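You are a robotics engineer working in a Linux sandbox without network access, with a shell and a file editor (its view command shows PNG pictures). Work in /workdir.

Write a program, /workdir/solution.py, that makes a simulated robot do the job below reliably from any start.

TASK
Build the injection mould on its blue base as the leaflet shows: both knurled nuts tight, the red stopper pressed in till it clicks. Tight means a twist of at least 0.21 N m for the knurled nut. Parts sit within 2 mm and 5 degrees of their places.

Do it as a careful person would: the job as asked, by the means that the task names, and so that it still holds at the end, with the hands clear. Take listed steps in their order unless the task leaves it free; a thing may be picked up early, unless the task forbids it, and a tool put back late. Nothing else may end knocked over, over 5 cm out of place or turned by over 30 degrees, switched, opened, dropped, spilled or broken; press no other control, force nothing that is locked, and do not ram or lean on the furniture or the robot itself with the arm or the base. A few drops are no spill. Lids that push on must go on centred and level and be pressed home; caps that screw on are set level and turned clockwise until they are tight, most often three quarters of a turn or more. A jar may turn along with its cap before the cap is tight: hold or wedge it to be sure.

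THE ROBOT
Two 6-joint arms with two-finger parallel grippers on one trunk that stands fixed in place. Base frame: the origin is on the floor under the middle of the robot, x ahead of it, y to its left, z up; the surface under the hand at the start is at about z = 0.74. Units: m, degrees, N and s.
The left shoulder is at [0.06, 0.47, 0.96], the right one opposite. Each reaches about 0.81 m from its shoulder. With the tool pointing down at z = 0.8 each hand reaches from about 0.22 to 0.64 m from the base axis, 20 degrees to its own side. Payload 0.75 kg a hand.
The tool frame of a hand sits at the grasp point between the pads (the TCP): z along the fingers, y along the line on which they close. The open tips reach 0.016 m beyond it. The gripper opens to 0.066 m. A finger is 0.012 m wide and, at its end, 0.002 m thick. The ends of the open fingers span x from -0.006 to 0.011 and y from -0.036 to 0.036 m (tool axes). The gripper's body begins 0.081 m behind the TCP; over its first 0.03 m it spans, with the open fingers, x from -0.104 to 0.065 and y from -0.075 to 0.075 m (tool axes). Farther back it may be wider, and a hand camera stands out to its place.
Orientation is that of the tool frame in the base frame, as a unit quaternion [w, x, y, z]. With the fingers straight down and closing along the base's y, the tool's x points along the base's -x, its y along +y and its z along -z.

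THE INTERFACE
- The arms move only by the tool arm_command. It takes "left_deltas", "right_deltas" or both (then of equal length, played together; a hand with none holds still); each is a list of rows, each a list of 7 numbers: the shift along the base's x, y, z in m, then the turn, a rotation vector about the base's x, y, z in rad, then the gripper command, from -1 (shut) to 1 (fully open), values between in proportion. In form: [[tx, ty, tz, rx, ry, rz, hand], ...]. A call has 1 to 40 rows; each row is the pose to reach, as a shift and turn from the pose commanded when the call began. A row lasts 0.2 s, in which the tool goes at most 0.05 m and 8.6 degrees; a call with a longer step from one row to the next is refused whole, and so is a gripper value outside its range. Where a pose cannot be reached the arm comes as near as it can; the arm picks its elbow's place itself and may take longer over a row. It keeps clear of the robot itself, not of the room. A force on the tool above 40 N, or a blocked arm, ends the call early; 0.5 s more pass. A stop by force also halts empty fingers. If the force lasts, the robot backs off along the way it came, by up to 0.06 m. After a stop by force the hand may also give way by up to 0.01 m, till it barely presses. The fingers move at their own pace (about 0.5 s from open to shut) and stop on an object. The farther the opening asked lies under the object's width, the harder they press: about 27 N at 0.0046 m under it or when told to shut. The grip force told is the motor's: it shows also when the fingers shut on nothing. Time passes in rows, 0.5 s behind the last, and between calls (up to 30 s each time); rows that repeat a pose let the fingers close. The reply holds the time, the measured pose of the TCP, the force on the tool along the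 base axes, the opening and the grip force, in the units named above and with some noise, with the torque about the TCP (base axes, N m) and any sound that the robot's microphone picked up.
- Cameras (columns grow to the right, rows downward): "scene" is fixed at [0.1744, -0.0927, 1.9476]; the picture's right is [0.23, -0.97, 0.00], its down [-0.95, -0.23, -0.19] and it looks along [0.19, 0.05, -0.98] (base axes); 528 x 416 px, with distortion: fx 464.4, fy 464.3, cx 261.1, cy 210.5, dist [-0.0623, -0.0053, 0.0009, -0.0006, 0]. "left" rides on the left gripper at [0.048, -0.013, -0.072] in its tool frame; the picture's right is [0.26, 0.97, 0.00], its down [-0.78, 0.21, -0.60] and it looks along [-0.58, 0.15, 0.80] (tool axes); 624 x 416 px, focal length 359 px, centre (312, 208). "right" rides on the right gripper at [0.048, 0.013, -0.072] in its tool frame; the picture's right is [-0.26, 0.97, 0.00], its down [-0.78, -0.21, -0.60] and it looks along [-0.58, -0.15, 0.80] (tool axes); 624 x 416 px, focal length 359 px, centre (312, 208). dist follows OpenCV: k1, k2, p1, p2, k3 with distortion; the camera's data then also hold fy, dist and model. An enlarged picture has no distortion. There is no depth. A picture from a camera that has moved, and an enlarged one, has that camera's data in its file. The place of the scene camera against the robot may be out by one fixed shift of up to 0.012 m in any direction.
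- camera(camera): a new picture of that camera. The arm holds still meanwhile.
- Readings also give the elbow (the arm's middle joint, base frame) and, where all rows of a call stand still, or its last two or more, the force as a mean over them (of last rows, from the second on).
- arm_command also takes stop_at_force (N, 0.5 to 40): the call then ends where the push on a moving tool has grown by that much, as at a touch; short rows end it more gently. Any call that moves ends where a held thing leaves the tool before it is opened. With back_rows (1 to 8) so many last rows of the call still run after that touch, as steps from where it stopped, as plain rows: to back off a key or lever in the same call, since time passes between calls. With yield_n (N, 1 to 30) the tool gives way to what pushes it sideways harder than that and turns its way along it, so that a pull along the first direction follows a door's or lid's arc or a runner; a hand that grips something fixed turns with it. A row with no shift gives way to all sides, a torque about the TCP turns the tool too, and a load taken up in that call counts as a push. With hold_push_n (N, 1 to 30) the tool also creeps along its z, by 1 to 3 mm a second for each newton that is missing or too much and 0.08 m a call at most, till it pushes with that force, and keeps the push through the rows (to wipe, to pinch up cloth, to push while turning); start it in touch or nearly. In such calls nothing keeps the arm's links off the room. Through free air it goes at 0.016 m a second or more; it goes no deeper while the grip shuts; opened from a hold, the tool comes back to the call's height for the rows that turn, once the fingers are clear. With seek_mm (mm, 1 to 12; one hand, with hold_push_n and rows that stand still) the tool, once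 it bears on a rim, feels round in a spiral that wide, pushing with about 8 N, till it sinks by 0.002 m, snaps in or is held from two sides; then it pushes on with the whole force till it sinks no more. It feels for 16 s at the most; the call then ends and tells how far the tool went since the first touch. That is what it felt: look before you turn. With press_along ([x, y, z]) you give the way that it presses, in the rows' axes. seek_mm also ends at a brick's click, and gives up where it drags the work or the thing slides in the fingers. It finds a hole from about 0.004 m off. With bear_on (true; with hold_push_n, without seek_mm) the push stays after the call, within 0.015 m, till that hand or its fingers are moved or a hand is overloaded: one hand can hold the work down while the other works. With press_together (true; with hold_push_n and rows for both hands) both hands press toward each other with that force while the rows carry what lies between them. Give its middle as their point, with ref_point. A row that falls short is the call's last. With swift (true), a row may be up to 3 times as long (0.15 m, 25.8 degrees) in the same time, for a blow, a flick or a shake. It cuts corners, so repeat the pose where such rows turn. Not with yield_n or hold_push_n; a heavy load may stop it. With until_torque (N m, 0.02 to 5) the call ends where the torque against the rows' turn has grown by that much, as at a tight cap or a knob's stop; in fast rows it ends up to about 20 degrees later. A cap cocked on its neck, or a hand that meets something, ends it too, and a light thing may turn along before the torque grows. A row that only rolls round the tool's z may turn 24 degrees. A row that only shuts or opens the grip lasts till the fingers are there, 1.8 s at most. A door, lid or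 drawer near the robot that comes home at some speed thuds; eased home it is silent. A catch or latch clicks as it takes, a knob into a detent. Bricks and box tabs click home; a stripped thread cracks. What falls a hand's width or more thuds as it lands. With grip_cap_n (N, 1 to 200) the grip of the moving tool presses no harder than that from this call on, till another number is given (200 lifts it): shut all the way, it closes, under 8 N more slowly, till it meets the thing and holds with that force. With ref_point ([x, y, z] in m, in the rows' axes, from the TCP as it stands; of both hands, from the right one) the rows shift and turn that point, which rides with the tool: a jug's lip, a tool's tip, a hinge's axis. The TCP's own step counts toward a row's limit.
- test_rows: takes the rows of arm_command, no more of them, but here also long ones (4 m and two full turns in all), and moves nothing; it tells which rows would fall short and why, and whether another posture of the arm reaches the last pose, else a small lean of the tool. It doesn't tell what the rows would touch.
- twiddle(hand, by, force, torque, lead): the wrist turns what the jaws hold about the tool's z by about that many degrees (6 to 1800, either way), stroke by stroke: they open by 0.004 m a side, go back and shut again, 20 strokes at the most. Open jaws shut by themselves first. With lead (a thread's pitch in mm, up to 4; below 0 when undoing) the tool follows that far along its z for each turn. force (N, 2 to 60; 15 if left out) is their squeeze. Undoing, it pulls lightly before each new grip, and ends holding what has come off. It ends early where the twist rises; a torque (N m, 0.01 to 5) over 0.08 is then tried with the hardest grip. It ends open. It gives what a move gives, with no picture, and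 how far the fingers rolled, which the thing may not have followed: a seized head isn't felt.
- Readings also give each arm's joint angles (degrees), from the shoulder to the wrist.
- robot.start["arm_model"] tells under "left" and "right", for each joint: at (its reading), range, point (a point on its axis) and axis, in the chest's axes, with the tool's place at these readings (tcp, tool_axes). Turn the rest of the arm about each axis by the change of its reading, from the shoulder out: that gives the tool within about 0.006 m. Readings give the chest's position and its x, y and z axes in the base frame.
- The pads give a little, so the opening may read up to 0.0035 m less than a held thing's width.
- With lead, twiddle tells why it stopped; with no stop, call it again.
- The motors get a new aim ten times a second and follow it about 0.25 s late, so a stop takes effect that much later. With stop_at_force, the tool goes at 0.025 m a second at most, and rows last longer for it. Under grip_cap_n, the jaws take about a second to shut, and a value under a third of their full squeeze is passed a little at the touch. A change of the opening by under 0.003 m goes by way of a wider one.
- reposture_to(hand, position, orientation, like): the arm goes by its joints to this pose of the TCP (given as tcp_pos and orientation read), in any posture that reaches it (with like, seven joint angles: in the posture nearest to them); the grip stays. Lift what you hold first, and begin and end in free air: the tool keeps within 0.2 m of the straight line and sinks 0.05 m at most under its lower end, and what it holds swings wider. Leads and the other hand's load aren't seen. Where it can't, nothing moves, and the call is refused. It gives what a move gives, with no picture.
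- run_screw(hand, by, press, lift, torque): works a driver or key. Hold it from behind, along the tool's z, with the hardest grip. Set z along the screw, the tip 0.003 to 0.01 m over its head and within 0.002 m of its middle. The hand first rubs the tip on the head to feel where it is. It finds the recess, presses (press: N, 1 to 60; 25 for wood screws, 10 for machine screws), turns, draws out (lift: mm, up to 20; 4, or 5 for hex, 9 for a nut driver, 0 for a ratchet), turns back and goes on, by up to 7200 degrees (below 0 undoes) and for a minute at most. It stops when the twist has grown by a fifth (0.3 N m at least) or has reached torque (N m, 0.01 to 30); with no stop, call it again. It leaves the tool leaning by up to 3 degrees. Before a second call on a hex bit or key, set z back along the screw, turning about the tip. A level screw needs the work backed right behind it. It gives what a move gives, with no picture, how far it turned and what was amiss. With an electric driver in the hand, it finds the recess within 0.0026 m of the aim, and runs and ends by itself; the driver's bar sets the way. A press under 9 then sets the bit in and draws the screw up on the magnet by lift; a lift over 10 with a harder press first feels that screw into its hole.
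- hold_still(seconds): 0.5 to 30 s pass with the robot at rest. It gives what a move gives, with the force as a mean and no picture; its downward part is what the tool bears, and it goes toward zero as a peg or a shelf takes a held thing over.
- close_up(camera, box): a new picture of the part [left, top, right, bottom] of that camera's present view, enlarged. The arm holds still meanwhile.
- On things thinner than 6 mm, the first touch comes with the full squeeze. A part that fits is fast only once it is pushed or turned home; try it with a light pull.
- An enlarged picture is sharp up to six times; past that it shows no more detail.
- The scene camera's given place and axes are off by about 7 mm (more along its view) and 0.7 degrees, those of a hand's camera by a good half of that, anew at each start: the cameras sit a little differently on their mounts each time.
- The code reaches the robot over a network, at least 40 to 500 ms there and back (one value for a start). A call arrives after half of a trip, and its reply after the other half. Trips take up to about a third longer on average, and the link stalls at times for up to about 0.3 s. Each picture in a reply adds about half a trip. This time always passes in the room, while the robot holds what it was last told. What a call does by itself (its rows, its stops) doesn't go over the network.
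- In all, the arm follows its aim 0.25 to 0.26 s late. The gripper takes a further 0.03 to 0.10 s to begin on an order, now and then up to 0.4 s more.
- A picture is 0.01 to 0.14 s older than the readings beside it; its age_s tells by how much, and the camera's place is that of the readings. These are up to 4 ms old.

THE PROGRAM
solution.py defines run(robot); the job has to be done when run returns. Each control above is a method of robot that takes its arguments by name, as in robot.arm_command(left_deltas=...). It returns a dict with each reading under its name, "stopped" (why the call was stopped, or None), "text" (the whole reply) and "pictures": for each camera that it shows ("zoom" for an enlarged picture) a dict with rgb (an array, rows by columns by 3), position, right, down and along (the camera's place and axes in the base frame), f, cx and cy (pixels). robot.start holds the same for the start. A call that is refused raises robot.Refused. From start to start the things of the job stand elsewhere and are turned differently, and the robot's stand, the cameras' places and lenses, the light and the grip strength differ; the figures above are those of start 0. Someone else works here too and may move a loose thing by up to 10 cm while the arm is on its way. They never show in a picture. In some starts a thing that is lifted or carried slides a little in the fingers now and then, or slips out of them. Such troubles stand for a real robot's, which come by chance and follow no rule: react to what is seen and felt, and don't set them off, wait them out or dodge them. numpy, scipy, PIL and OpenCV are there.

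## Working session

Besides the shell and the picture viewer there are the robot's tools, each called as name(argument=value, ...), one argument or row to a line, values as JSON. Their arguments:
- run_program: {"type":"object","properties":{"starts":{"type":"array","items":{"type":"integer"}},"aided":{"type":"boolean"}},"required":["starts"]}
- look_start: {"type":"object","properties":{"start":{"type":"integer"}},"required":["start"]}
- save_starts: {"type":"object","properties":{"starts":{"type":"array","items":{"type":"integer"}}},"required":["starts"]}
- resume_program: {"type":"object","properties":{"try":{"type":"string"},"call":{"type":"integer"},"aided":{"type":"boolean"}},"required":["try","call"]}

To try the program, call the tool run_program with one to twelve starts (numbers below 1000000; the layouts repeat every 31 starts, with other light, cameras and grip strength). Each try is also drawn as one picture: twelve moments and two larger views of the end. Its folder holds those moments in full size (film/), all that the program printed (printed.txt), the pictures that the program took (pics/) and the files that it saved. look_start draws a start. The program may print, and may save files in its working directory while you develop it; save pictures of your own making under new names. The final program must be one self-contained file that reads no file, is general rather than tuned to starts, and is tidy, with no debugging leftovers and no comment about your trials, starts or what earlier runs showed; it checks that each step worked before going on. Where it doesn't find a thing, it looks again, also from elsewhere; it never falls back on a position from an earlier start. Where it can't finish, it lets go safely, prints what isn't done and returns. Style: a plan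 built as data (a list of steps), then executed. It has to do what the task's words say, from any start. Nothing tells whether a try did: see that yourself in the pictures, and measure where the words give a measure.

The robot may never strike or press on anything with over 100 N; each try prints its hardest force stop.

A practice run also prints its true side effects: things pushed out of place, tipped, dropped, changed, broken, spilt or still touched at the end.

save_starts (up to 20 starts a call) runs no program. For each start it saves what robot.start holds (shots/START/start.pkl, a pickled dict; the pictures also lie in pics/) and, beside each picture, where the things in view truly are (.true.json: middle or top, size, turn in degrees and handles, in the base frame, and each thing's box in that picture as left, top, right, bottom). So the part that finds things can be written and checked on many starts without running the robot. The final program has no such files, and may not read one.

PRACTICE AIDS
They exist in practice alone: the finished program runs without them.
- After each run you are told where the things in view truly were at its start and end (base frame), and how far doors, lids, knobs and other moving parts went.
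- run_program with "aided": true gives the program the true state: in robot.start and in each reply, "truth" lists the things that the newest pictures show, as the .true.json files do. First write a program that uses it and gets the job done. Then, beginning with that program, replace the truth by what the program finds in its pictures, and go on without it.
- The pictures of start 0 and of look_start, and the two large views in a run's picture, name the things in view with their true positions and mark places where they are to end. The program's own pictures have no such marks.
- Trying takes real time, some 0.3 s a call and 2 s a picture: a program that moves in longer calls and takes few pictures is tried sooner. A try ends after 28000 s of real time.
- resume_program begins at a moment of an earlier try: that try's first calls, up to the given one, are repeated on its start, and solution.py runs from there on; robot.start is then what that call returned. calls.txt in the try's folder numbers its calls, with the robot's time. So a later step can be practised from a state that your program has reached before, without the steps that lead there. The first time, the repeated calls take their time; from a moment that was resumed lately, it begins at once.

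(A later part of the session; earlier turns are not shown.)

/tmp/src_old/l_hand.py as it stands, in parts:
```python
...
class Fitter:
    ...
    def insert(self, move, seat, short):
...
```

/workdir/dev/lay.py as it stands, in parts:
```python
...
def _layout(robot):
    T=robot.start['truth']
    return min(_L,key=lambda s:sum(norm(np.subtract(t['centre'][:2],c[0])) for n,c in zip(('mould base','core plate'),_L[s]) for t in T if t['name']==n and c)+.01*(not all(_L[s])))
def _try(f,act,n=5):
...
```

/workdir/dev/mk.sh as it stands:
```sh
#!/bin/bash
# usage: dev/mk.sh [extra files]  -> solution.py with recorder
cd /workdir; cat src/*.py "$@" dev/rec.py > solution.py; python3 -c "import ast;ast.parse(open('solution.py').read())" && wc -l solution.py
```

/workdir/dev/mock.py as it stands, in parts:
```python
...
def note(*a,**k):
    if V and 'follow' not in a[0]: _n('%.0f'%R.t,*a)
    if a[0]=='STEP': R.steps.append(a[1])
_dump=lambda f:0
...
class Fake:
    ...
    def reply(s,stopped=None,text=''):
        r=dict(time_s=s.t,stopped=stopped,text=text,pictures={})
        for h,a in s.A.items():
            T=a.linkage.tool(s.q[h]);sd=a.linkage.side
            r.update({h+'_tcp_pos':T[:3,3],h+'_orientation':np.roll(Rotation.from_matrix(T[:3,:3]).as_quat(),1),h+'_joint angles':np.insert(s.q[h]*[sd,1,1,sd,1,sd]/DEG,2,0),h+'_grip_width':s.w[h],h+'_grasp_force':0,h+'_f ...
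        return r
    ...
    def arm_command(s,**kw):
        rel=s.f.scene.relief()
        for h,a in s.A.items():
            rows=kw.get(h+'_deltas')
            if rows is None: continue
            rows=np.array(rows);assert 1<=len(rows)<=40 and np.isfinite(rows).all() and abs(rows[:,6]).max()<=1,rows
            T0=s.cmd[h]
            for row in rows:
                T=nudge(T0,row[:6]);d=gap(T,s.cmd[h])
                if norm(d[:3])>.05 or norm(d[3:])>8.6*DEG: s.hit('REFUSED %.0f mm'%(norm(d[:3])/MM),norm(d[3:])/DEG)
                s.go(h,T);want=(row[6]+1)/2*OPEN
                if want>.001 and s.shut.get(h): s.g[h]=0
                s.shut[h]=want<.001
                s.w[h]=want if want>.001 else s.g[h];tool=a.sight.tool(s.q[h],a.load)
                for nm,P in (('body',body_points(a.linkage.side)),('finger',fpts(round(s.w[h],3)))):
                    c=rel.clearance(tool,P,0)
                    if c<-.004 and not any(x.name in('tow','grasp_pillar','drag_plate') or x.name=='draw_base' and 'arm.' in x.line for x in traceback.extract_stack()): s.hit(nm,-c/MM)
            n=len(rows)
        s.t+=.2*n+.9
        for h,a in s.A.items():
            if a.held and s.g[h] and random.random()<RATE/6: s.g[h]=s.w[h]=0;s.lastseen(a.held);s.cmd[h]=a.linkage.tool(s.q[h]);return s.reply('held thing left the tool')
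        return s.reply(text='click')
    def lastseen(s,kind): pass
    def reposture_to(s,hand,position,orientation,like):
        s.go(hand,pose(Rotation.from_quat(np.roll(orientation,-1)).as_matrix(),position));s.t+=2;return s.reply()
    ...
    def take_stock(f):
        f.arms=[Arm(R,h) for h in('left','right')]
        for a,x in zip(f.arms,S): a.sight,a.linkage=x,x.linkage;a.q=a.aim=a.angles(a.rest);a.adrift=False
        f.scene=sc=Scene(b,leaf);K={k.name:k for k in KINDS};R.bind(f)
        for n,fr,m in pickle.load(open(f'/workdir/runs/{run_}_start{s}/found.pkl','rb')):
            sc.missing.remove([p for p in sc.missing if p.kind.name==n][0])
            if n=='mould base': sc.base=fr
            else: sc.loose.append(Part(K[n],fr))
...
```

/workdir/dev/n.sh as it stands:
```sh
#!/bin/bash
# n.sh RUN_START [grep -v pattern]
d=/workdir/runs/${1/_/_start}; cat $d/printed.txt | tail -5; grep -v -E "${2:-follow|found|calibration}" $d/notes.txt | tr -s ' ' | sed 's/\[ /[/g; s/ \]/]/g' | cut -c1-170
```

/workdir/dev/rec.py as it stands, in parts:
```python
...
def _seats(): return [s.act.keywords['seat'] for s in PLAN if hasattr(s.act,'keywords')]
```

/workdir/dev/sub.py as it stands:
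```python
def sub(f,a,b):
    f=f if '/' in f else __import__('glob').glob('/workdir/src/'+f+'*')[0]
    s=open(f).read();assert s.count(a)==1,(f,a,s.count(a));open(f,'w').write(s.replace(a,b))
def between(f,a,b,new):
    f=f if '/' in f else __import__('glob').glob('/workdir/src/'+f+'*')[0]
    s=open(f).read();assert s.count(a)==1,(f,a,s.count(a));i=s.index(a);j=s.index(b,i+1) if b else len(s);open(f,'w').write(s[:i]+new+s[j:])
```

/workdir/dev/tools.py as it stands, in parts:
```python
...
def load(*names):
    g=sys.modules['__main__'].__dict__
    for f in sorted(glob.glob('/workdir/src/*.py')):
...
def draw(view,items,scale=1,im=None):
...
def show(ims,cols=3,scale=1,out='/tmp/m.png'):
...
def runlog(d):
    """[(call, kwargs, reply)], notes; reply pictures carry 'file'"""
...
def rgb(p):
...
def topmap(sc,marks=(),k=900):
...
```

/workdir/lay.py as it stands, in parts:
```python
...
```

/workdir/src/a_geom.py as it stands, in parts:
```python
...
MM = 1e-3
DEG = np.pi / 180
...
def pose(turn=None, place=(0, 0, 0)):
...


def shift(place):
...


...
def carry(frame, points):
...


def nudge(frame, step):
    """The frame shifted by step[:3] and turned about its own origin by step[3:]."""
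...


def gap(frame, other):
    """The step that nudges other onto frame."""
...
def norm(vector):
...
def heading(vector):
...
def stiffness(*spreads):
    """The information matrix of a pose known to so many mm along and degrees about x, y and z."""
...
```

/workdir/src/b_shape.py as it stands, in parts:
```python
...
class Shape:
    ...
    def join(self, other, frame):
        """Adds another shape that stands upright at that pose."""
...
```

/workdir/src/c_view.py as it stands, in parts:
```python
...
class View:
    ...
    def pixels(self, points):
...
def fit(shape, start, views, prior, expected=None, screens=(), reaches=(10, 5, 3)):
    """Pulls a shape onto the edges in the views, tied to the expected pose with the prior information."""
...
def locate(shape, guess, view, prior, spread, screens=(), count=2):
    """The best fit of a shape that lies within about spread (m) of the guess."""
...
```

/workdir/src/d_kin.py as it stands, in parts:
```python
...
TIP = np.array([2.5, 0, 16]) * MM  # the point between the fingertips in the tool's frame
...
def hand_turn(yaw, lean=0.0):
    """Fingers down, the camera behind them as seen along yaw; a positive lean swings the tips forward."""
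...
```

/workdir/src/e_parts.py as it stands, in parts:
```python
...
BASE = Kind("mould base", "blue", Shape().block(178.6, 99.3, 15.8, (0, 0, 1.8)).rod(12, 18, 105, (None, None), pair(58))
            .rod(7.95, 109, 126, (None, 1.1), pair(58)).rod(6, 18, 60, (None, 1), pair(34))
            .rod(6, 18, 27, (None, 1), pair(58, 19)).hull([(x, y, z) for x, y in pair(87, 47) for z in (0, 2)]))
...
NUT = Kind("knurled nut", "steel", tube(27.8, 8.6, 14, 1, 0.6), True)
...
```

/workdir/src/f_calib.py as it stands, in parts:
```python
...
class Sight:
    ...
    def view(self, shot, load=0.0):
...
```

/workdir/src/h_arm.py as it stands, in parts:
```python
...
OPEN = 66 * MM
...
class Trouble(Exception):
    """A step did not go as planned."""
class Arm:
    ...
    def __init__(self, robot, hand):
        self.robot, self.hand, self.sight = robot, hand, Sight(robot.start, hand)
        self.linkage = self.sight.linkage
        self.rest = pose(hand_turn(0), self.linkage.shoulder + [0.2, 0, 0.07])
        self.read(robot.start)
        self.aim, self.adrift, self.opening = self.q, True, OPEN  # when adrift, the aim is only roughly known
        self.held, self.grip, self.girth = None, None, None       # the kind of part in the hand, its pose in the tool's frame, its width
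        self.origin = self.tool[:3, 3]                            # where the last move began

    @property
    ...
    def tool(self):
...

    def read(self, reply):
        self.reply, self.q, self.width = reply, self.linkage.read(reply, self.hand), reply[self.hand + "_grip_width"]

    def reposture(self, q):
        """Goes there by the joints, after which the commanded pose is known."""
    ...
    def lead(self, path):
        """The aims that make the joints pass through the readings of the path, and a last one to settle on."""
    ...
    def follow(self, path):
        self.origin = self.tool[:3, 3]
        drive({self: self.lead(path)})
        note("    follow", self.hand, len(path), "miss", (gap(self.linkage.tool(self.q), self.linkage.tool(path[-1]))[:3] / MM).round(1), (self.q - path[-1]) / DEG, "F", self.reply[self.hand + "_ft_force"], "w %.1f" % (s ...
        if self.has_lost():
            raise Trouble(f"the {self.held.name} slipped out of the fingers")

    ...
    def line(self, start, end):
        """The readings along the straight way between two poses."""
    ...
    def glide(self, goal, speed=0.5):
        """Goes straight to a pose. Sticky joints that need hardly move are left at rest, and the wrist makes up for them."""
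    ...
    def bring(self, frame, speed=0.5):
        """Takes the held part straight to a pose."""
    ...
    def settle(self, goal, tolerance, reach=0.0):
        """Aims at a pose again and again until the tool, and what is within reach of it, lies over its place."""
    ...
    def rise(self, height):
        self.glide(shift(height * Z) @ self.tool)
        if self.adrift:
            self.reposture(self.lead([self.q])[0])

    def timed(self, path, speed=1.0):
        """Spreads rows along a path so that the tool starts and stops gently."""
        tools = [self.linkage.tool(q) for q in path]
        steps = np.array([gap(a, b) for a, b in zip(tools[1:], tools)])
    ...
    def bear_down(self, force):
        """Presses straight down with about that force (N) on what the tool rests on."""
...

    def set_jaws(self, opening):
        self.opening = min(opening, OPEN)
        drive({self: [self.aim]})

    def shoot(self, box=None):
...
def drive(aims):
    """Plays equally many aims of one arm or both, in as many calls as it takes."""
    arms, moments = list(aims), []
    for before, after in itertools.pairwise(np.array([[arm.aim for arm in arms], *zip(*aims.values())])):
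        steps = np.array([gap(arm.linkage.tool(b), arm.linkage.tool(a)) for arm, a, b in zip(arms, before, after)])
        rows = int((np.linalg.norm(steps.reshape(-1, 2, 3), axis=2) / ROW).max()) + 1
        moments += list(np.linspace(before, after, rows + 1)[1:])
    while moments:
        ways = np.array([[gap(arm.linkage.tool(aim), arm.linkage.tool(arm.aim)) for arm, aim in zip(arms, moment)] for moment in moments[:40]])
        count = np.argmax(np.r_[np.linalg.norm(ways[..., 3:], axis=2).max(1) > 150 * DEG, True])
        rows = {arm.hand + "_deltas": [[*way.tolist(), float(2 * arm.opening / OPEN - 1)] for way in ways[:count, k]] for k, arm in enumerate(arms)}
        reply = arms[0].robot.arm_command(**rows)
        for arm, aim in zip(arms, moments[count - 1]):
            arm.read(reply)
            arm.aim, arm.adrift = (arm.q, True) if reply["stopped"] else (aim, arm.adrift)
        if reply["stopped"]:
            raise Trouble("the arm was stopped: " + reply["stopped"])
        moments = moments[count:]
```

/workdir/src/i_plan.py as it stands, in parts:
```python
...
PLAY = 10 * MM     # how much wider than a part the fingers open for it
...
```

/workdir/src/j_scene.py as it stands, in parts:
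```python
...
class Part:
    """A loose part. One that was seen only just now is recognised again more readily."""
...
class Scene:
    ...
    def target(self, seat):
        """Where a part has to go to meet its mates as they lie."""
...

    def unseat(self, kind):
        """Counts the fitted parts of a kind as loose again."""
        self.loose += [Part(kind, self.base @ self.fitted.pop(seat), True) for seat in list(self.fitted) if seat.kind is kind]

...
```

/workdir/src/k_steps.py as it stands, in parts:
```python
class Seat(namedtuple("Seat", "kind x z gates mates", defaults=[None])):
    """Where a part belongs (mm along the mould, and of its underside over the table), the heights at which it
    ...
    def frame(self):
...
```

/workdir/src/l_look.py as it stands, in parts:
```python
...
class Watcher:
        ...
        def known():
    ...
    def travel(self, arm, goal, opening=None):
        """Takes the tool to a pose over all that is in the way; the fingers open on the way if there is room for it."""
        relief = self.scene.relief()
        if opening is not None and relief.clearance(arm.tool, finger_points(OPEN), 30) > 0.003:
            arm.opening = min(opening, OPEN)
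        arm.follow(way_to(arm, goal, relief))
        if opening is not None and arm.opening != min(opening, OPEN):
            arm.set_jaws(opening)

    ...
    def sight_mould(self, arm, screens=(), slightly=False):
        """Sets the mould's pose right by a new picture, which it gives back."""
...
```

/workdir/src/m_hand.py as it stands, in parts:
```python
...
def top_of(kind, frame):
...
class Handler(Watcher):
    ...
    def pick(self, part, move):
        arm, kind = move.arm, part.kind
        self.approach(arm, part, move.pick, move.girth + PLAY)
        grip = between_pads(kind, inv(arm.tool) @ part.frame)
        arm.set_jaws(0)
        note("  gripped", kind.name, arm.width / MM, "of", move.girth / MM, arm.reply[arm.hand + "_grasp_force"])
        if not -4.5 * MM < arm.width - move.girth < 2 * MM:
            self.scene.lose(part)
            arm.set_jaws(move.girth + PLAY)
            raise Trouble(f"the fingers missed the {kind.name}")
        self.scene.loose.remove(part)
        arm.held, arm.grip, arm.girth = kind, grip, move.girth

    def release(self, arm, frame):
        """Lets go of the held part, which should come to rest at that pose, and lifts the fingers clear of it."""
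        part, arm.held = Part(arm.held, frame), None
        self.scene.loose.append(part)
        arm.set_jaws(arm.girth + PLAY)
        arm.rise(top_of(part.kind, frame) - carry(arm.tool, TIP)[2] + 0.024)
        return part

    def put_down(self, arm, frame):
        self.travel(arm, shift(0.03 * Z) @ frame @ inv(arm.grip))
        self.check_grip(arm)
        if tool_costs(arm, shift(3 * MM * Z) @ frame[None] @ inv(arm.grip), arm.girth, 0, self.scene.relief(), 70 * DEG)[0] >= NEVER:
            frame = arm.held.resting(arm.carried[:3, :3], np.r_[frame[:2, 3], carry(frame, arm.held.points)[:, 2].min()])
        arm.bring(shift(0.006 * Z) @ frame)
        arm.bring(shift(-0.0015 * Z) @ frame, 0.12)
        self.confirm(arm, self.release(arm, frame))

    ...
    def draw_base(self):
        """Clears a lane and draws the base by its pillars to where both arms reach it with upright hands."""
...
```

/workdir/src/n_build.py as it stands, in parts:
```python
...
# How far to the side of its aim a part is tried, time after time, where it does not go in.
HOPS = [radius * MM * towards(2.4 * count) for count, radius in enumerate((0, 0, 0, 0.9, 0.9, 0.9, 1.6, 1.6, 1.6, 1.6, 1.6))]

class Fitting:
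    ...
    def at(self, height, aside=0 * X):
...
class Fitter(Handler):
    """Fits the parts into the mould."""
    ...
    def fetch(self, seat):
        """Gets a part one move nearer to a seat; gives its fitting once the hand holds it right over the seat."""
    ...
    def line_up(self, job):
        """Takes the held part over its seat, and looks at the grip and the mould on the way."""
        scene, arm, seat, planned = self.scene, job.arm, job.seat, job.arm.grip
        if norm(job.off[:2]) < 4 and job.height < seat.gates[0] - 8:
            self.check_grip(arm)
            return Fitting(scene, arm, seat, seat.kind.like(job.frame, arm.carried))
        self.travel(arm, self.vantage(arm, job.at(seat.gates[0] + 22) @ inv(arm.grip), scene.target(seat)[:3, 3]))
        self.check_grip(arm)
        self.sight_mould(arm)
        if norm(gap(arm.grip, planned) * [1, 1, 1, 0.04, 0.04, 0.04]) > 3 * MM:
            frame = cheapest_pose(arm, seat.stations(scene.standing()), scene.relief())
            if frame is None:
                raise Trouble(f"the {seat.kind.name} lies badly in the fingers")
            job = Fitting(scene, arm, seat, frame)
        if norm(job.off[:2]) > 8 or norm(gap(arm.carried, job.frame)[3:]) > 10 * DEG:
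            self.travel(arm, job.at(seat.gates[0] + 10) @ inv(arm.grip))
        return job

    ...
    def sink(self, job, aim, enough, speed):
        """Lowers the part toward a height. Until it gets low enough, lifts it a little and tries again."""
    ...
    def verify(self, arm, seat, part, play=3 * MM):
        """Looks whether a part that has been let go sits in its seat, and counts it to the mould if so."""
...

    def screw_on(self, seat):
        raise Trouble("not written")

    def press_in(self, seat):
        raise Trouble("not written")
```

View /tmp/m.png

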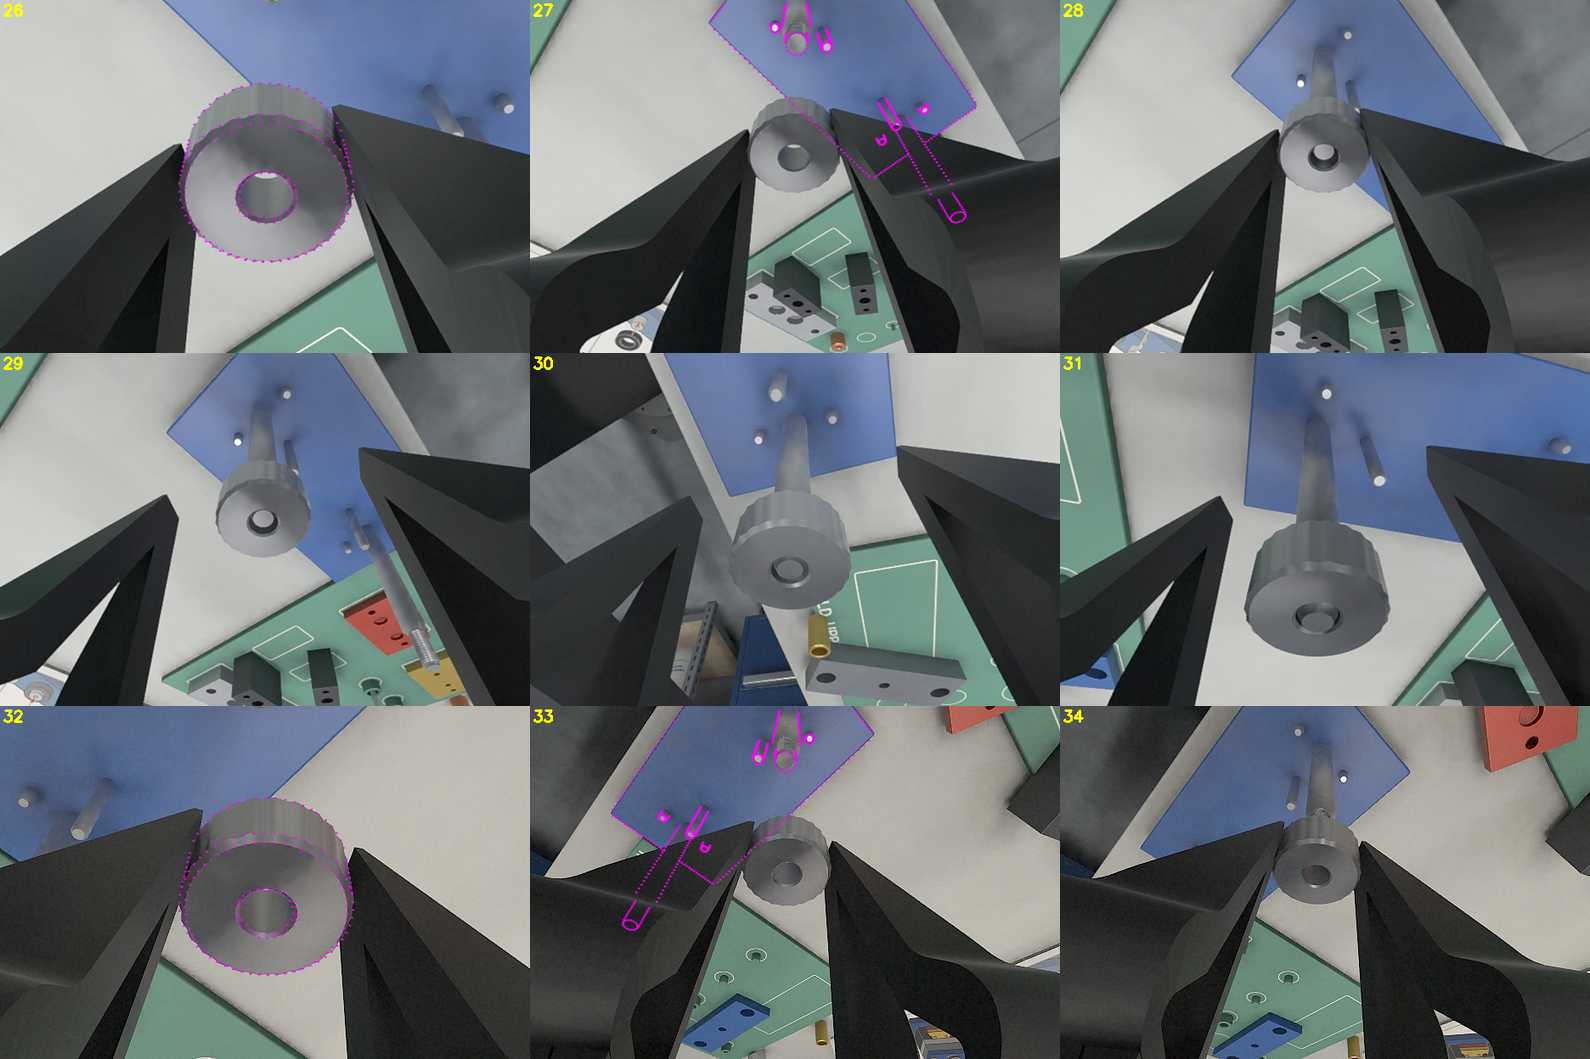

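```bash
cd /workdir && export OMP_NUM_THREADS=1 && cat >> dev/tools.py <<'E'
def replay(run):
    """dict pic number -> view (from readings), log, notes"""
    g=sys.modules['__main__'].__dict__;log,notes=runlog(run);st=pickle.loads([kw['state'] for c,p,t,kw in notes if kw.get('state')][0])
    s0=st.get('start') or log[0][2];S={h:g['Sight'](s0,h) for h in('left','right')};tr=g['Shape'](*st['bench'][1:3])
    for h,a in zip(S,st['arms']): S[h].linkage.errors,S[h].mount,S[h].backdrop=a[0],a[1],(a[2],tr)
    V={};last=log[0][2]
    for k,(c,kw,r) in enumerate(log[1:],1):
        if isinstance(r,str): continue
        if 'time_s' in r: last=r
        for p in r['pictures'].values():
            h=kw['camera'];V[len(V)+1]=lambda p=p,h=h,last=last,load=0:S[h].view(g['Shot'](rgb(p),S[h].linkage.read(last,h),last[h+'_grip_width']),load)
    return V,log,notes
E
cat > /tmp/t.py <<'E'
import sys;sys.path.insert(0,'dev')
from tools import *
load();ims=[]
for run,p0,x,pics in (('016_start22',27,-58,(28,29,30,31,33)),('016_start14',33,58,(33,34))):
    V,log,notes=replay(run);B=[kw['items'][0][1] for c,p,t,kw in notes if p==p0 and 'view' in kw][0]
    for n in pics:
        v=V[n]();best=None
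        for z in (107,110,113,117,126):
            N=B@Seat(NUT,x,z,()).frame
            f=locate(NUT.shape,N,v,stiffness(1.5,1.5,3,1,1,1),.003)
            if best is None or f.score>best.score: best=f
        b=fit(BASE.shape,B,[v],stiffness(1,1,1,.2,.2,.3),None,[(NUT.shape,best.frame)] if n!=p0 else [])
        print(run,n,'%.2f %.2f'%(best.score,b.score),gap(best.frame,b.frame@Seat(NUT,x,0,()).frame)[:3]/MM,gap(best.frame,B@Seat(NUT,x,0,()).frame)[:3]/MM)
        im=draw(v,[(NUT.shape,best.frame),(BASE.shape,b.frame)][n==p0:],3);ims.append(cv2.getRectSubPix(im,(480,480),tuple(3*v.pixels(best.frame[:3,3]-.005*Z))))
show(ims,4,.85)
for c,kw,r in log:
    for t in r.get('truth') or []:
        if 'nut' in t['name']: print(t)
E
python3 /tmp/t.py; grep -E "TROUBLE|drag|found|confirm|lags|mould " runs/016_start9/notes.txt | tail -24 | tr -s ' '
```

```text
016_start22 28 0.64 0.73 [ -0.421  -0.274 116.869] [ -0.618  -0.481 116.918]
016_start22 29 0.65 0.65 [ -0.403  -0.185 115.132] [ -0.369  -0.46  114.966]
016_start22 30 0.60 0.64 [ -0.005   1.107 113.21 ] [ -0.538  -1.104 112.542]
016_start22 31 0.66 0.62 [ -0.112   0.738 111.48 ] [ -0.753  -0.737 111.319]
016_start22 33 0.59 0.65 [ -0.461   0.817 111.273] [ -0.56   -0.491 111.028]
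016_start14 33 0.11 0.60 [  1.97    0.427 114.917] [  1.979   0.376 115.006]
016_start14 34 0.62 0.73 [  2.128  -2.681 125.694] [  1.825  -2.664 125.627]
 71.0 c40 p18 found return spring [587.2 269.67 759.31] tilt 0 0.64
 71.0 c40 p18 found knurled nut [ 615.8 -312.08 754.71] tilt 0 0.65
 71.0 c40 p18 found knurled nut [ 670.93 -450.04 754.9 ] tilt 0 0.56
 71.0 c40 p18 found sprue bush [ 677.08 -171.9 763.92] tilt 0 0.55
 71.0 c40 p18 drag 387 1.07
 100.8 c42 p19 confirm core plate 0.86 [ 0.94 1.27 0.95 0.21 -0.08 0.14]
 113.1 c47 p19 dragged [-112.05 -30.02 0. ] [0.33 0.99 5.43] 55.69
 122.0 c52 p21 found core plate [552.02 177.65 756.04] tilt 0 0.79
 122.0 c52 p21 drag 45 0.45
 132.5 c55 p22 confirm top plate 0.82 [-0.59 -0.9 0.09 0.3 -0.21 -0.22]
 144.0 c60 p22 dragged [-92.73 -24.85 0. ] [-0.4 0.33 1.86] -20.26
 153.5 c65 p24 found top plate [ 345.5 -489.36 746.73] tilt 0 0.80
 160.4 c67 p25 confirm spacer block 0.77 [ 1.66 -0.21 -1.47 0.41 -0.18 -0.16]
 179.6 c77 p27 confirm spacer block 0.77 [ 0.67 0.11 -0.11 0.12 0.1 -0.45]
 191.0 c80 p28 confirm spacer block 0.81 [ 0.32 0.93 1.33 1.03 -0.8 0.98]
 209.7 c90 p30 confirm spacer block 0.85 [ 1.26 -0.71 1.3 -0.05 -0.18 -0.18]
 221.7 c93 p31 confirm guide bush 0.66 [ 1.05 -1.07 -0.33 -0.92 0.04 0.5 ]
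 240.4 c103 p33 confirm guide bush 0.55 [ 1.37 0.03 0.04 -0.22 -0.05 -0.01]
 251.0 c106 p34 mould 0.62 160.44 [0.36 0.81 0.19 0.24 0.17 0.15]
 260.9 c110 p35 mould 0.66 143.56 [ 0.78 -2.04 -0.33 -0.15 -0.17 -0.27]
 269.2 c113 p35 lags [-2.3 1.48 0. ] [-5.58 3.39 0. ] [8.9, -11.1, -8.3] [6.9, 6.3, -6.3]
 270.8 c114 p35 lags [-0.29 0.54 0. ] [-3.66 2.3 0. ] [9.2, -10.0, -8.5] [7.7, 4.8, -5.0]
 272.3 c115 p35 lags [0.59 0.3 0. ] [-2.58 2.14 0. ] [8.5, -8.8, -7.2] [8.6, 6.2, -5.5]
 280.2 c121 p36 mould 0.66 115.49 [ 1.95 -1.74 -2.33 -0.33 -0.1 1.23]
```

View /tmp/m.png

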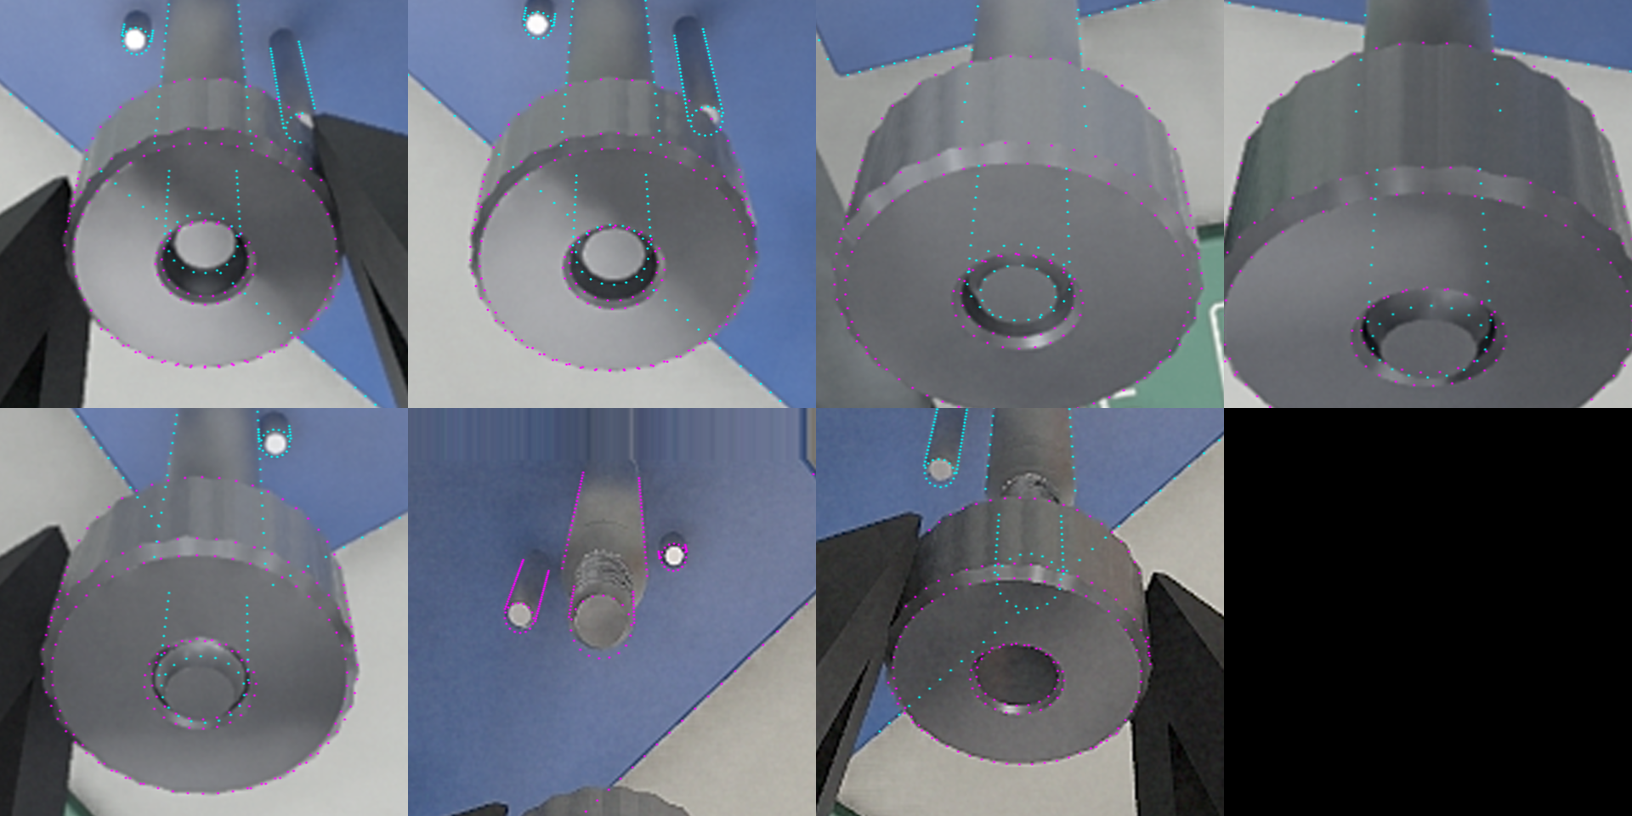

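```bash
cd /workdir && grep -E " c10[5-9] " runs/016_start14/notes.txt | tr -s ' ' | cut -c1-170;  grep -E " c(79|8[0-3]) " runs/016_start22/notes.txt | tr -s ' ' | cut -c1-170; dev/n.sh 016_3 'follow|calib|STOP|PRESS' | tail -22; python3 dev/v.py 016_3 21 22:1.5 27:1.5 30 31 33 36 37 38
```

```text
 240.2 c105 p33 follow left 10 miss [-0.1 -0.4 0.5] [-0.11 -0.13 0.11 0.15 -0.2 -0.21] F [0.9, 0.3, 1.1] w 25.9
 242.0 c106 p33 follow left 4 miss [ 0.2 -0.9 1.5] [ 0. -0.21 0.03 -0.12 -0.23 0. ] F [-0.9, 0.4, 1.1] w 25.9
 245.0 c107 p33 follow left 10 miss [ 0.5 -1.6 7.3] [-0.03 -0.64 -0.44 -0.08 0.5 -0.02] F [-3.2, 1.8, 10.4] w 25.9
 245.0 c107 p33 NUTDOWN [ 0.61 -1.63 126.31] F [-3.2, 1.8, 10.4] [0.08, 0.04, 0.02] w 25.9 q5 3 None left joints allow a turn about the tool's z of: [170.0, -180.0]
 246.5 c108 p33 follow left 3 miss [-0.1 -0.5 2.6] [-0.05 -0.18 -0.23 0.02 0.31 0.02] F [-1.2, 0.6, -1.7] w 25.9
 249.6 c109 p33 follow left 10 miss [ 1.1 -2.4 6.6] [ 0.01 -0.49 -0.57 -0.21 0.36 0.01] F [-0.2, 0.2, 12.4] w 25.9
 249.6 c109 p33 NUTDOWN [ 1.17 -2.47 125.66] F [-0.2, 0.2, 12.4] [0.16, 0.08, 0.03] w 25.9 q5 3 None left joints allow a turn about the tool's z of: [170.0, -180.0]
 182.8 c79 p27 mould 0.64 82.69 [ 0.54 0.53 -0.89 -0.15 0.05 0.21]
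 186.9 c80 p27 follow right 10 miss [-0.6 -0.2 -0.4] [ 0. -0.09 0.24 0.09 -0.16 -0.04] F [0.0, 1.8, 1.6] w 26.0
 188.6 c81 p27 follow right 3 miss [-0.3 0.4 -0.9] [ 0.01 0.11 -0.01 0.13 -0.06 -0. ] F [-0.9, -2.0, -0.2] w 26.0
 191.2 c82 p27 follow right 8 miss [-0.5 -0.5 0.1] [-0.04 -0.17 0.29 0.14 -0.17 -0. ] F [0.3, 0.8, 1.4] w 26.0
 191.2 c82 p27 NUTDOWN [ -0.51 -0.54 118.97] F [0.3, 0.8, 1.4] [-0.07, 0.05, -0.06] w 26.0 q5 -2 None right joints allow a turn about the tool's z of: [170.0, -170.0]
 193.4 c83 p27 follow right 6 miss [-0.6 -0.6 4.3] [ 0.02 -0.5 0.02 -0. 0.42 0.01] F [-4.3, -5.4, 6.4] w 26.0
 193.4 c83 p27 NUTDOWN2 [ -0.69 -0.66 117.22] F [-4.3, -5.4, 6.4] [-0.04, -0.01, -0.04] w 26.0 q5 -1 None right joints allow a turn about the tool's z of: [170.0, -170.0]
 96.1 c45 p20 settled 1.00 [0.72 -0.67 0.12 0.01 0.26 0.11]
 99.2 c47 p20 gripped dust stopper 14.50 of 15.60 32.90
 103.1 c49 p21 grip dust stopper 0.52 [0.17 0.07 0.21 0.26 0.75 -0.]
 139.4 c72 p28 route ejector pin [0, 30] 4.64 left lean 54 35 slack 285 80 roll -29 -69 tip [-1.64 0. 21.35] checked 24 71
 150.1 c75 p29 confirm ejector pin 0.41 [3.28 0.1 -0.06 0.06 0.03 0.]
 152.2 c76 p29 settled 1.00 [-0.52 -0.65 0.34 0.08 0.01 -0.15]
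 155.3 c78 p29 gripped ejector pin 4.60 of 6.00 33.40
 163.6 c81 p30 grip ejector pin 0.56 [0.23 0.36 -0.39 -0.1 -0.05 -0.15]
 170.9 c86 p31 confirm ejector pin 0.37 [-4.76 0.08 -0.32 -0.6 -1.07 1.78]
 170.9 c86 p31 TROUBLE Trouble('the ejector pin is not where it was')
 184.8 c91 p33 found ejector pin [355.91 -97.62 742.3] tilt 86 0.46
 192.5 c93 p34 found ejector pin [356.89 -97.16 740.04] tilt 91 0.43
 192.5 c93 p34 route ejector pin [0, 18] 5.00 left lean 54 35 slack 284 199 roll -28 -119 tip [-1.64 0. 21.35] checked 14 29
 205.1 c96 p35 confirm ejector pin 0.43 [3.31 0.03 -0.14 0.04 -0.02 -0.]
 207.2 c97 p35 settled 1.00 [-0.48 -1.05 -1.25 -0.05 0.15 -0.31]
 210.0 c99 p35 gripped ejector pin 4.60 of 6.00 33.40
 217.7 c101 p36 grip ejector pin 0.59 [0.92 0.35 -0.24 -0.09 0.32 -0.13]
 225.1 c106 p37 confirm ejector pin 0.53 [-0.37 -1.17 -1.34 1.61 -2.82 -0.19]
 235.2 c111 p39 found ejector pin [699.84 83.74 753.93] tilt 89 0.39
 244.0 c114 p40 found ejector pin [496.6 132.35 743.55] tilt 95 0.38
 244.0 c114 p40 STEP
 313.7 c153 p58 real 472 s cpu 36 s
```

View /tmp/m.png

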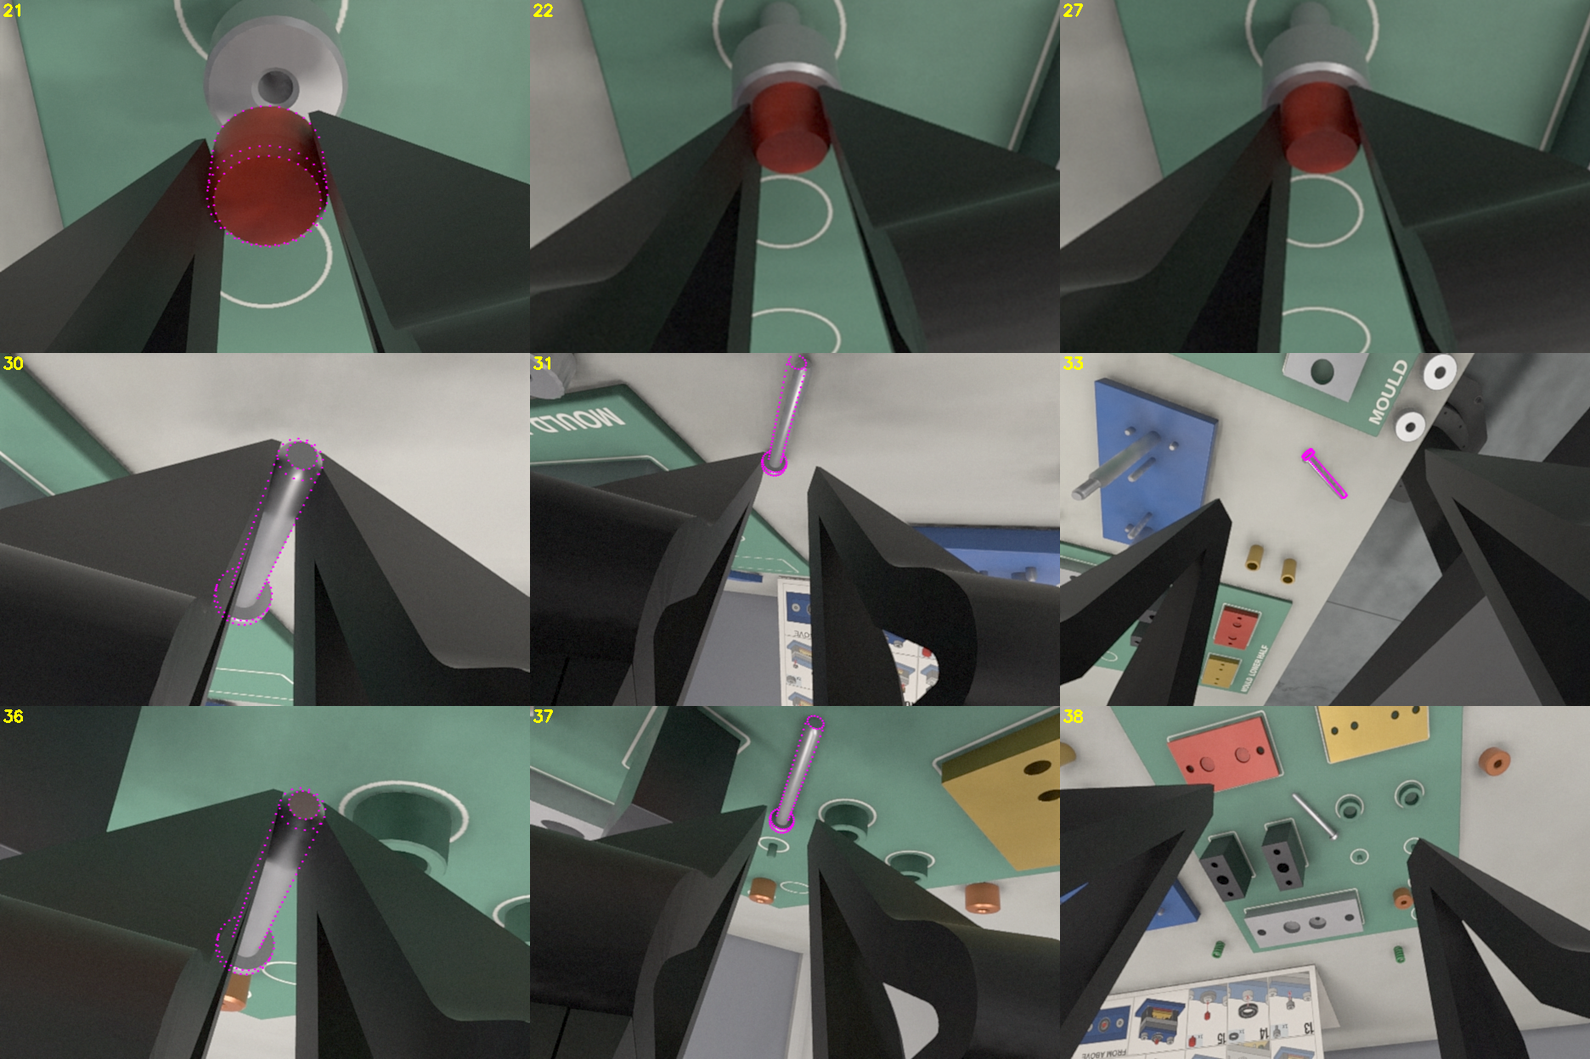

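```bash
cd /workdir && export OMP_NUM_THREADS=1
python3 - <<'E'
import sys;sys.path.insert(0,'dev')
from sub import *
sub('h_','''    def set_jaws(self, opening):''','''    def roll(self, angle, pace, **limit):
        """Turns the last joint alone to that reading, by at most pace a row; tells whether it was stopped on the way."""
        axis, way = self.linkage.tool(self.aim)[:3, 2], angle - self.aim[5]
        rows = [self.row(np.r_[0, 0, 0, turn * axis]) for turn in np.linspace(0, way, int(abs(way) / pace) + 2)[1:]]
        self.read(self.robot.arm_command(**{self.hand + "_deltas": rows}, **limit), np.r_[self.aim[:5], angle])
        note("    roll %d" % (angle / DEG), "at %.1f" % (self.q[5] / DEG), self.reply[self.hand + "_moment"], self.reply[self.hand + "_ft_force"], "w %.1f" % (self.width / MM), self.tool[:3, 3] / MM, self.reply["stopped"], self.heard)
        return bool(self.reply["stopped"])

    def row(self, way):
        return [*way.round(7).tolist(), float(2 * self.opening / OPEN - 1)]

    def set_jaws(self, opening):''')
between('h_','    def read(self, reply):','    def reposture','''    def read(self, reply, aim=None):
        """Takes in the reply to a move. One that was stopped leaves the arm adrift: its aim is only roughly known."""
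        self.reply, self.q, self.width = reply, self.linkage.read(reply, self.hand), reply[self.hand + "_grip_width"]
        self.aim, self.adrift = (self.q, True) if aim is None or reply["stopped"] else (aim, self.adrift)
        self.heard += "".join(line for line in reply.get("text", "").splitlines() if line.startswith("heard"))

''')
sub('h_','''        self.read(robot.start)
        self.aim, self.adrift, self.opening = self.q, True, OPEN  # when adrift, the aim is only roughly known
        self.held, self.grip, self.girth = None, None, None       # the kind of part in the hand, its pose in the tool's frame, its width
        self.origin = self.tool[:3, 3]                            # where the last move began
''','''        self.opening, self.heard = OPEN, ""
        self.held, self.grip, self.girth = None, None, None  # the kind of part in the hand, its pose in the tool's frame, its width
        self.read(robot.start)
        self.origin = self.tool[:3, 3]  # where the last move began
''')
between('h_','        rows = {arm.hand + "_deltas"','        if reply["stopped"]:','''        reply = arms[0].robot.arm_command(**{arm.hand + "_deltas": [arm.row(way) for way in ways[:count, k]] for k, arm in enumerate(arms)})
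        for arm, aim in zip(arms, moments[count - 1]):
            arm.read(reply, aim)
''')
sub('h_','''        self.glide(shift(height * Z) @ self.tool)
        if self.adrift:
            self.reposture(self.lead([self.q])[0])
''','''        self.glide(shift(height * Z) @ self.tool)
        self.moor()

    def moor(self):
        if self.adrift:
            self.reposture(self.lead([self.q])[0])
''')
sub('h_','''"w %.1f" % (self.width / MM))
        if self.has_lost''','''"w %.1f" % (self.width / MM), self.reply.get("heard", ""))
        if self.has_lost''')
sub('n_','job.height < seat.gates[0] - 8:','job.height < seat.gates[0] - 3:')
sub('n_','(0, 0, 0, 0.9, 0.9, 0.9, 1.6, 1.6, 1.6, 1.6, 1.6))]','''(0, 0, 0, 0.8, 0.8, 0.8, 0, 1.5, 1.5, 1.5, 1.5, 1.5))]
STROKE = 160 * DEG  # the wrist turns a nut from this far back to this far ahead
TWIST = 0.36        # N m at the motor; what its friction leaves of that is well over the 0.21 N m that make a nut tight''')
between('n_','    def screw_on',None,'''    def screw_on(self, seat):
        """Sets a nut over its stud, where it rests on the thread, and turns it down until it is tight."""
        if job := self.fetch(seat):
            arm, stud = job.arm, seat.gates[0]
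            if job.height > stud - 3:
                arm.bring(job.at(stud + 5), 0.4)
                self.sink(job, stud - 7, stud - 3.5, 0.08)
                arm.bring(job.at(stud - 10), 0.12)
            nut = self.open_hand(arm, job.at(seat.z))
            tight = any(self.stroke(arm, nut.frame[:3, 3]) for _ in range(12))
            self.withdraw(arm, nut)
            if not tight:
                raise Trouble("the nut does not get tight")
            self.verify(arm, seat, nut)

    def stroke(self, arm, middle):
        """Turns the nut there clockwise by one stroke of the wrist; tells whether it withstood the full twist."""
        arm.set_jaws(arm.girth + PLAY)
        arm.settle(pose(hand_turn(heading(-arm.tool[:3, 0])), middle + TIP[2] * Z), MM)
        arm.moor()
        arm.roll(-STROKE, 22 * DEG)
        arm.set_jaws(0)
        if not arm.roll(STROKE, 10 * DEG, until_torque=0.15):
            return False
        while arm.q[5] < STROKE - 10 * DEG and not arm.roll(min(arm.q[5] + 70 * DEG, STROKE), 2 * DEG, until_torque=TWIST - 0.06):
            pass
        return arm.twist(TWIST)

    def press_in(self, seat):
        """Puts the stopper's stem into its hole and bears on it ever harder until it is heard to click."""
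        if job := self.fetch(seat):
            arm, rim, forces = job.arm, seat.gates[0], [6, 9, 12, 16, 20, 26]
            arm.bring(job.at(rim + 5), 0.4)
            arm.heard = ""
            self.sink(job, rim - 6, rim - 2.5, 0.08)
            while not ("snap" in arm.heard or "click" in arm.heard):
                if not forces:
                    raise Trouble("the stopper does not click")
                arm.bear_down(forces.pop(0))
                note("   pressed", job.off)
            arm.follow([arm.q])
            self.scene.seat(self.release(arm, job.at(seat.z)), seat)
''')
sub('n_','''                scene.loose.remove(part)
                scene.fitted[seat] = nudge(seat.frame, off * [1, 1, 0, 0, 0, not kind.round])
                return
''','''                return scene.seat(part, seat, off * [1, 1, 0, 0, 0, not kind.round])
''')
sub('j_','''    def unseat(self''','''    def seat(self, part, seat, off=np.zeros(6)):
        self.loose.remove(part)
        self.fitted[seat] = nudge(seat.frame, off)

    def unseat(self''')
between('m_','    def release(self','    def put_down','''    def open_hand(self, arm, frame):
        """Lets go of the held part, which should come to rest at that pose."""
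        self.scene.loose.append(Part(arm.held, frame))
        arm.held = None
        arm.set_jaws(arm.girth + PLAY)
        return self.scene.loose[-1]

    def withdraw(self, arm, part):
        arm.set_jaws(arm.girth + PLAY)
        arm.rise(top_of(part.kind, part.frame) - carry(arm.tool, TIP)[2] + 0.024)
        return part

    def release(self, arm, frame):
        return self.withdraw(arm, self.open_hand(arm, frame))

''')
sub('h_','''        self.opening = min(opening, OPEN)
        drive({self: [self.aim]})
''','''        if self.opening != min(opening, OPEN):
            self.opening = min(opening, OPEN)
            drive({self: [self.aim]})
''')
sub('l_','if opening is not None and arm.opening != min(opening, OPEN):','if opening is not None:')
sub('h_','''    def row(self, way):''','''    def twist(self, torque):
        """Strains the wrist clockwise against what the fingers hold, and eases off; tells whether it bore that torque."""
        borne = False
        for _ in range(12):
            if not borne and self.q[5] < self.linkage.limits[5, 1] - 8 * DEG:
                self.roll(self.q[5] + 1.35 * torque / self.SPRINGS[5], DEG)
                borne = self.reply[self.hand + "_moment"][2] > torque
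        self.roll(self.q[5], 2 * DEG)
        return borne

    def row(self, way):''')
sub('/workdir/dev/mock.py',"h+'_moment':[0,0,0]","h+'_moment':[0,0,.4]")
sub('/workdir/dev/mock.py',"        return s.reply(text='click')","""        if 'until_torque' in kw and random.random()<.2:
            for h,a in s.A.items():
                if h+'_deltas' in kw: s.q[h][5]-=.3;s.cmd[h]=a.linkage.tool(s.q[h])
            return s.reply('torque')
        return s.reply(text='heard: snap')""")
sub('/workdir/dev/mock.py',"norm(d[3:])>8.6*DEG:","norm(d[3:])>(8.6 if row[:3].any() else 24)*DEG:")
E
python3 dev/mock.py 22 | tail -32 | cut -c1-160
cat > dev/x7.py <<'E'


_full=run
def run(robot):
    s=_layout(robot)
    if s!=14: return _full(robot)
    f=Fitter(robot);f.take_stock();note('STEP',s,state=_dump(f))
    _try(f,lambda:f.draw_base() or f.scene.placed,8)
    for k,seat in enumerate(s for s in _seats() if s.kind is NUT):
        note('STEP nut',state=_dump(f))
        _try(f,lambda:f.screw_on(seat) or seat in f.scene.fitted,3)
        if k==1:
            arm=min(f.arms,key=lambda a:norm(gap(a.tool,f.scene.base)[:3]))
            arm.settle(pose(hand_turn(heading(-arm.tool[:3, 0])), f.scene.target(seat)[:3,3] + TIP[2] * Z), MM)
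            arm.roll(-100*DEG,22*DEG);arm.set_jaws(0)
            for a in [*range(-98,-70,2),*range(-70,0,5)]: arm.roll(a*DEG,2*DEG)
            arm.roll(150*DEG,8*DEG);arm.set_jaws(.04);arm.rise(.03);f.sight_mould(arm)
E
dev/mk.sh dev/lay.py dev/x7.py
```

```text
871    sunk 90 [-0.08 -0.11 89.88] OK
873    sunk 86.8 [-0.08 -0.16 86.67] OK
877   mould 0.7 100 [0. 0. 0. 0. 0. 0.]
877   seated sprue bush 0.7 [0. 0. 0. 0. 0. 0.]
877 STEP put the locating ring round the sprue bush 1
877   route locating ring [0, 1] 5.3 right lean 24 24 slack 46 131 roll -5 2 tip [ 0.85  0.   -0.81] checked 2 2
882   confirm locating ring 0.7 [0. 0. 0. 0. 0. 0.]
884    settled 1.0 [-0.09 -0.02 -0.11  0.05  0.03 -0.16]
887   gripped locating ring 44.0 of 44.0 0
887   vantage 0.35 0.35 [0. 0. 0.]
894   grip locating ring 0.7 [ 0.  0. -0.  0.  0. -0.]
894   mould 0.7 100 [0. 0. 0. 0. 0. 0.]
899    sunk 115 [ -0.07  -0.11 114.88] OK
901    sunk 105.8 [ -0.07  -0.11 105.67] OK
905   mould 0.7 100 [0. 0. 0. 0. 0. 0.]
905   seated locating ring 0.7 [0. 0. 0. 0. 0. 0.]
905 STEP press the stopper in till it clicks 1
905   route dust stopper [0, 1] 3.75 right lean 0 0 slack 245 37 roll 6 3 tip [ 0.   0.  -0.4] checked 2 2
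911   confirm dust stopper 0.7 [0. 0. 0. 0. 0. 0.]
913    settled 1.0 [-0.12 -0.02 -0.07 -0.01  0.32  0.05]
916   gripped dust stopper 15.6 of 15.6 0
916   vantage 0.19 0.19 [0. 0. 0.]
923   grip dust stopper 0.7 [ 0.  0.  0. -0. -0.  0.]
924   mould 0.7 100 [0. 0. 0. 0. 0. 0.]
929    sunk 116 [ -0.03  -0.05 115.96] OK
933 END
The mould is built.
sim 939 s, 90 pics, cpu 29 {'draw the base within easy re': 2, 'screw the second knurled nut': 2}
    (19, 'screw the first knurled ', 'finger', 'screw_on', 'attempt') 13.3
    (19, 'screw the first knurled ', 'finger', 'attempt', 'run') 13.3
    (21, 'screw the second knurled', 'finger', 'screw_on', 'attempt') 10.1
    (21, 'screw the second knurled', 'finger', 'attempt', 'run') 13.1
2221 solution.py
```

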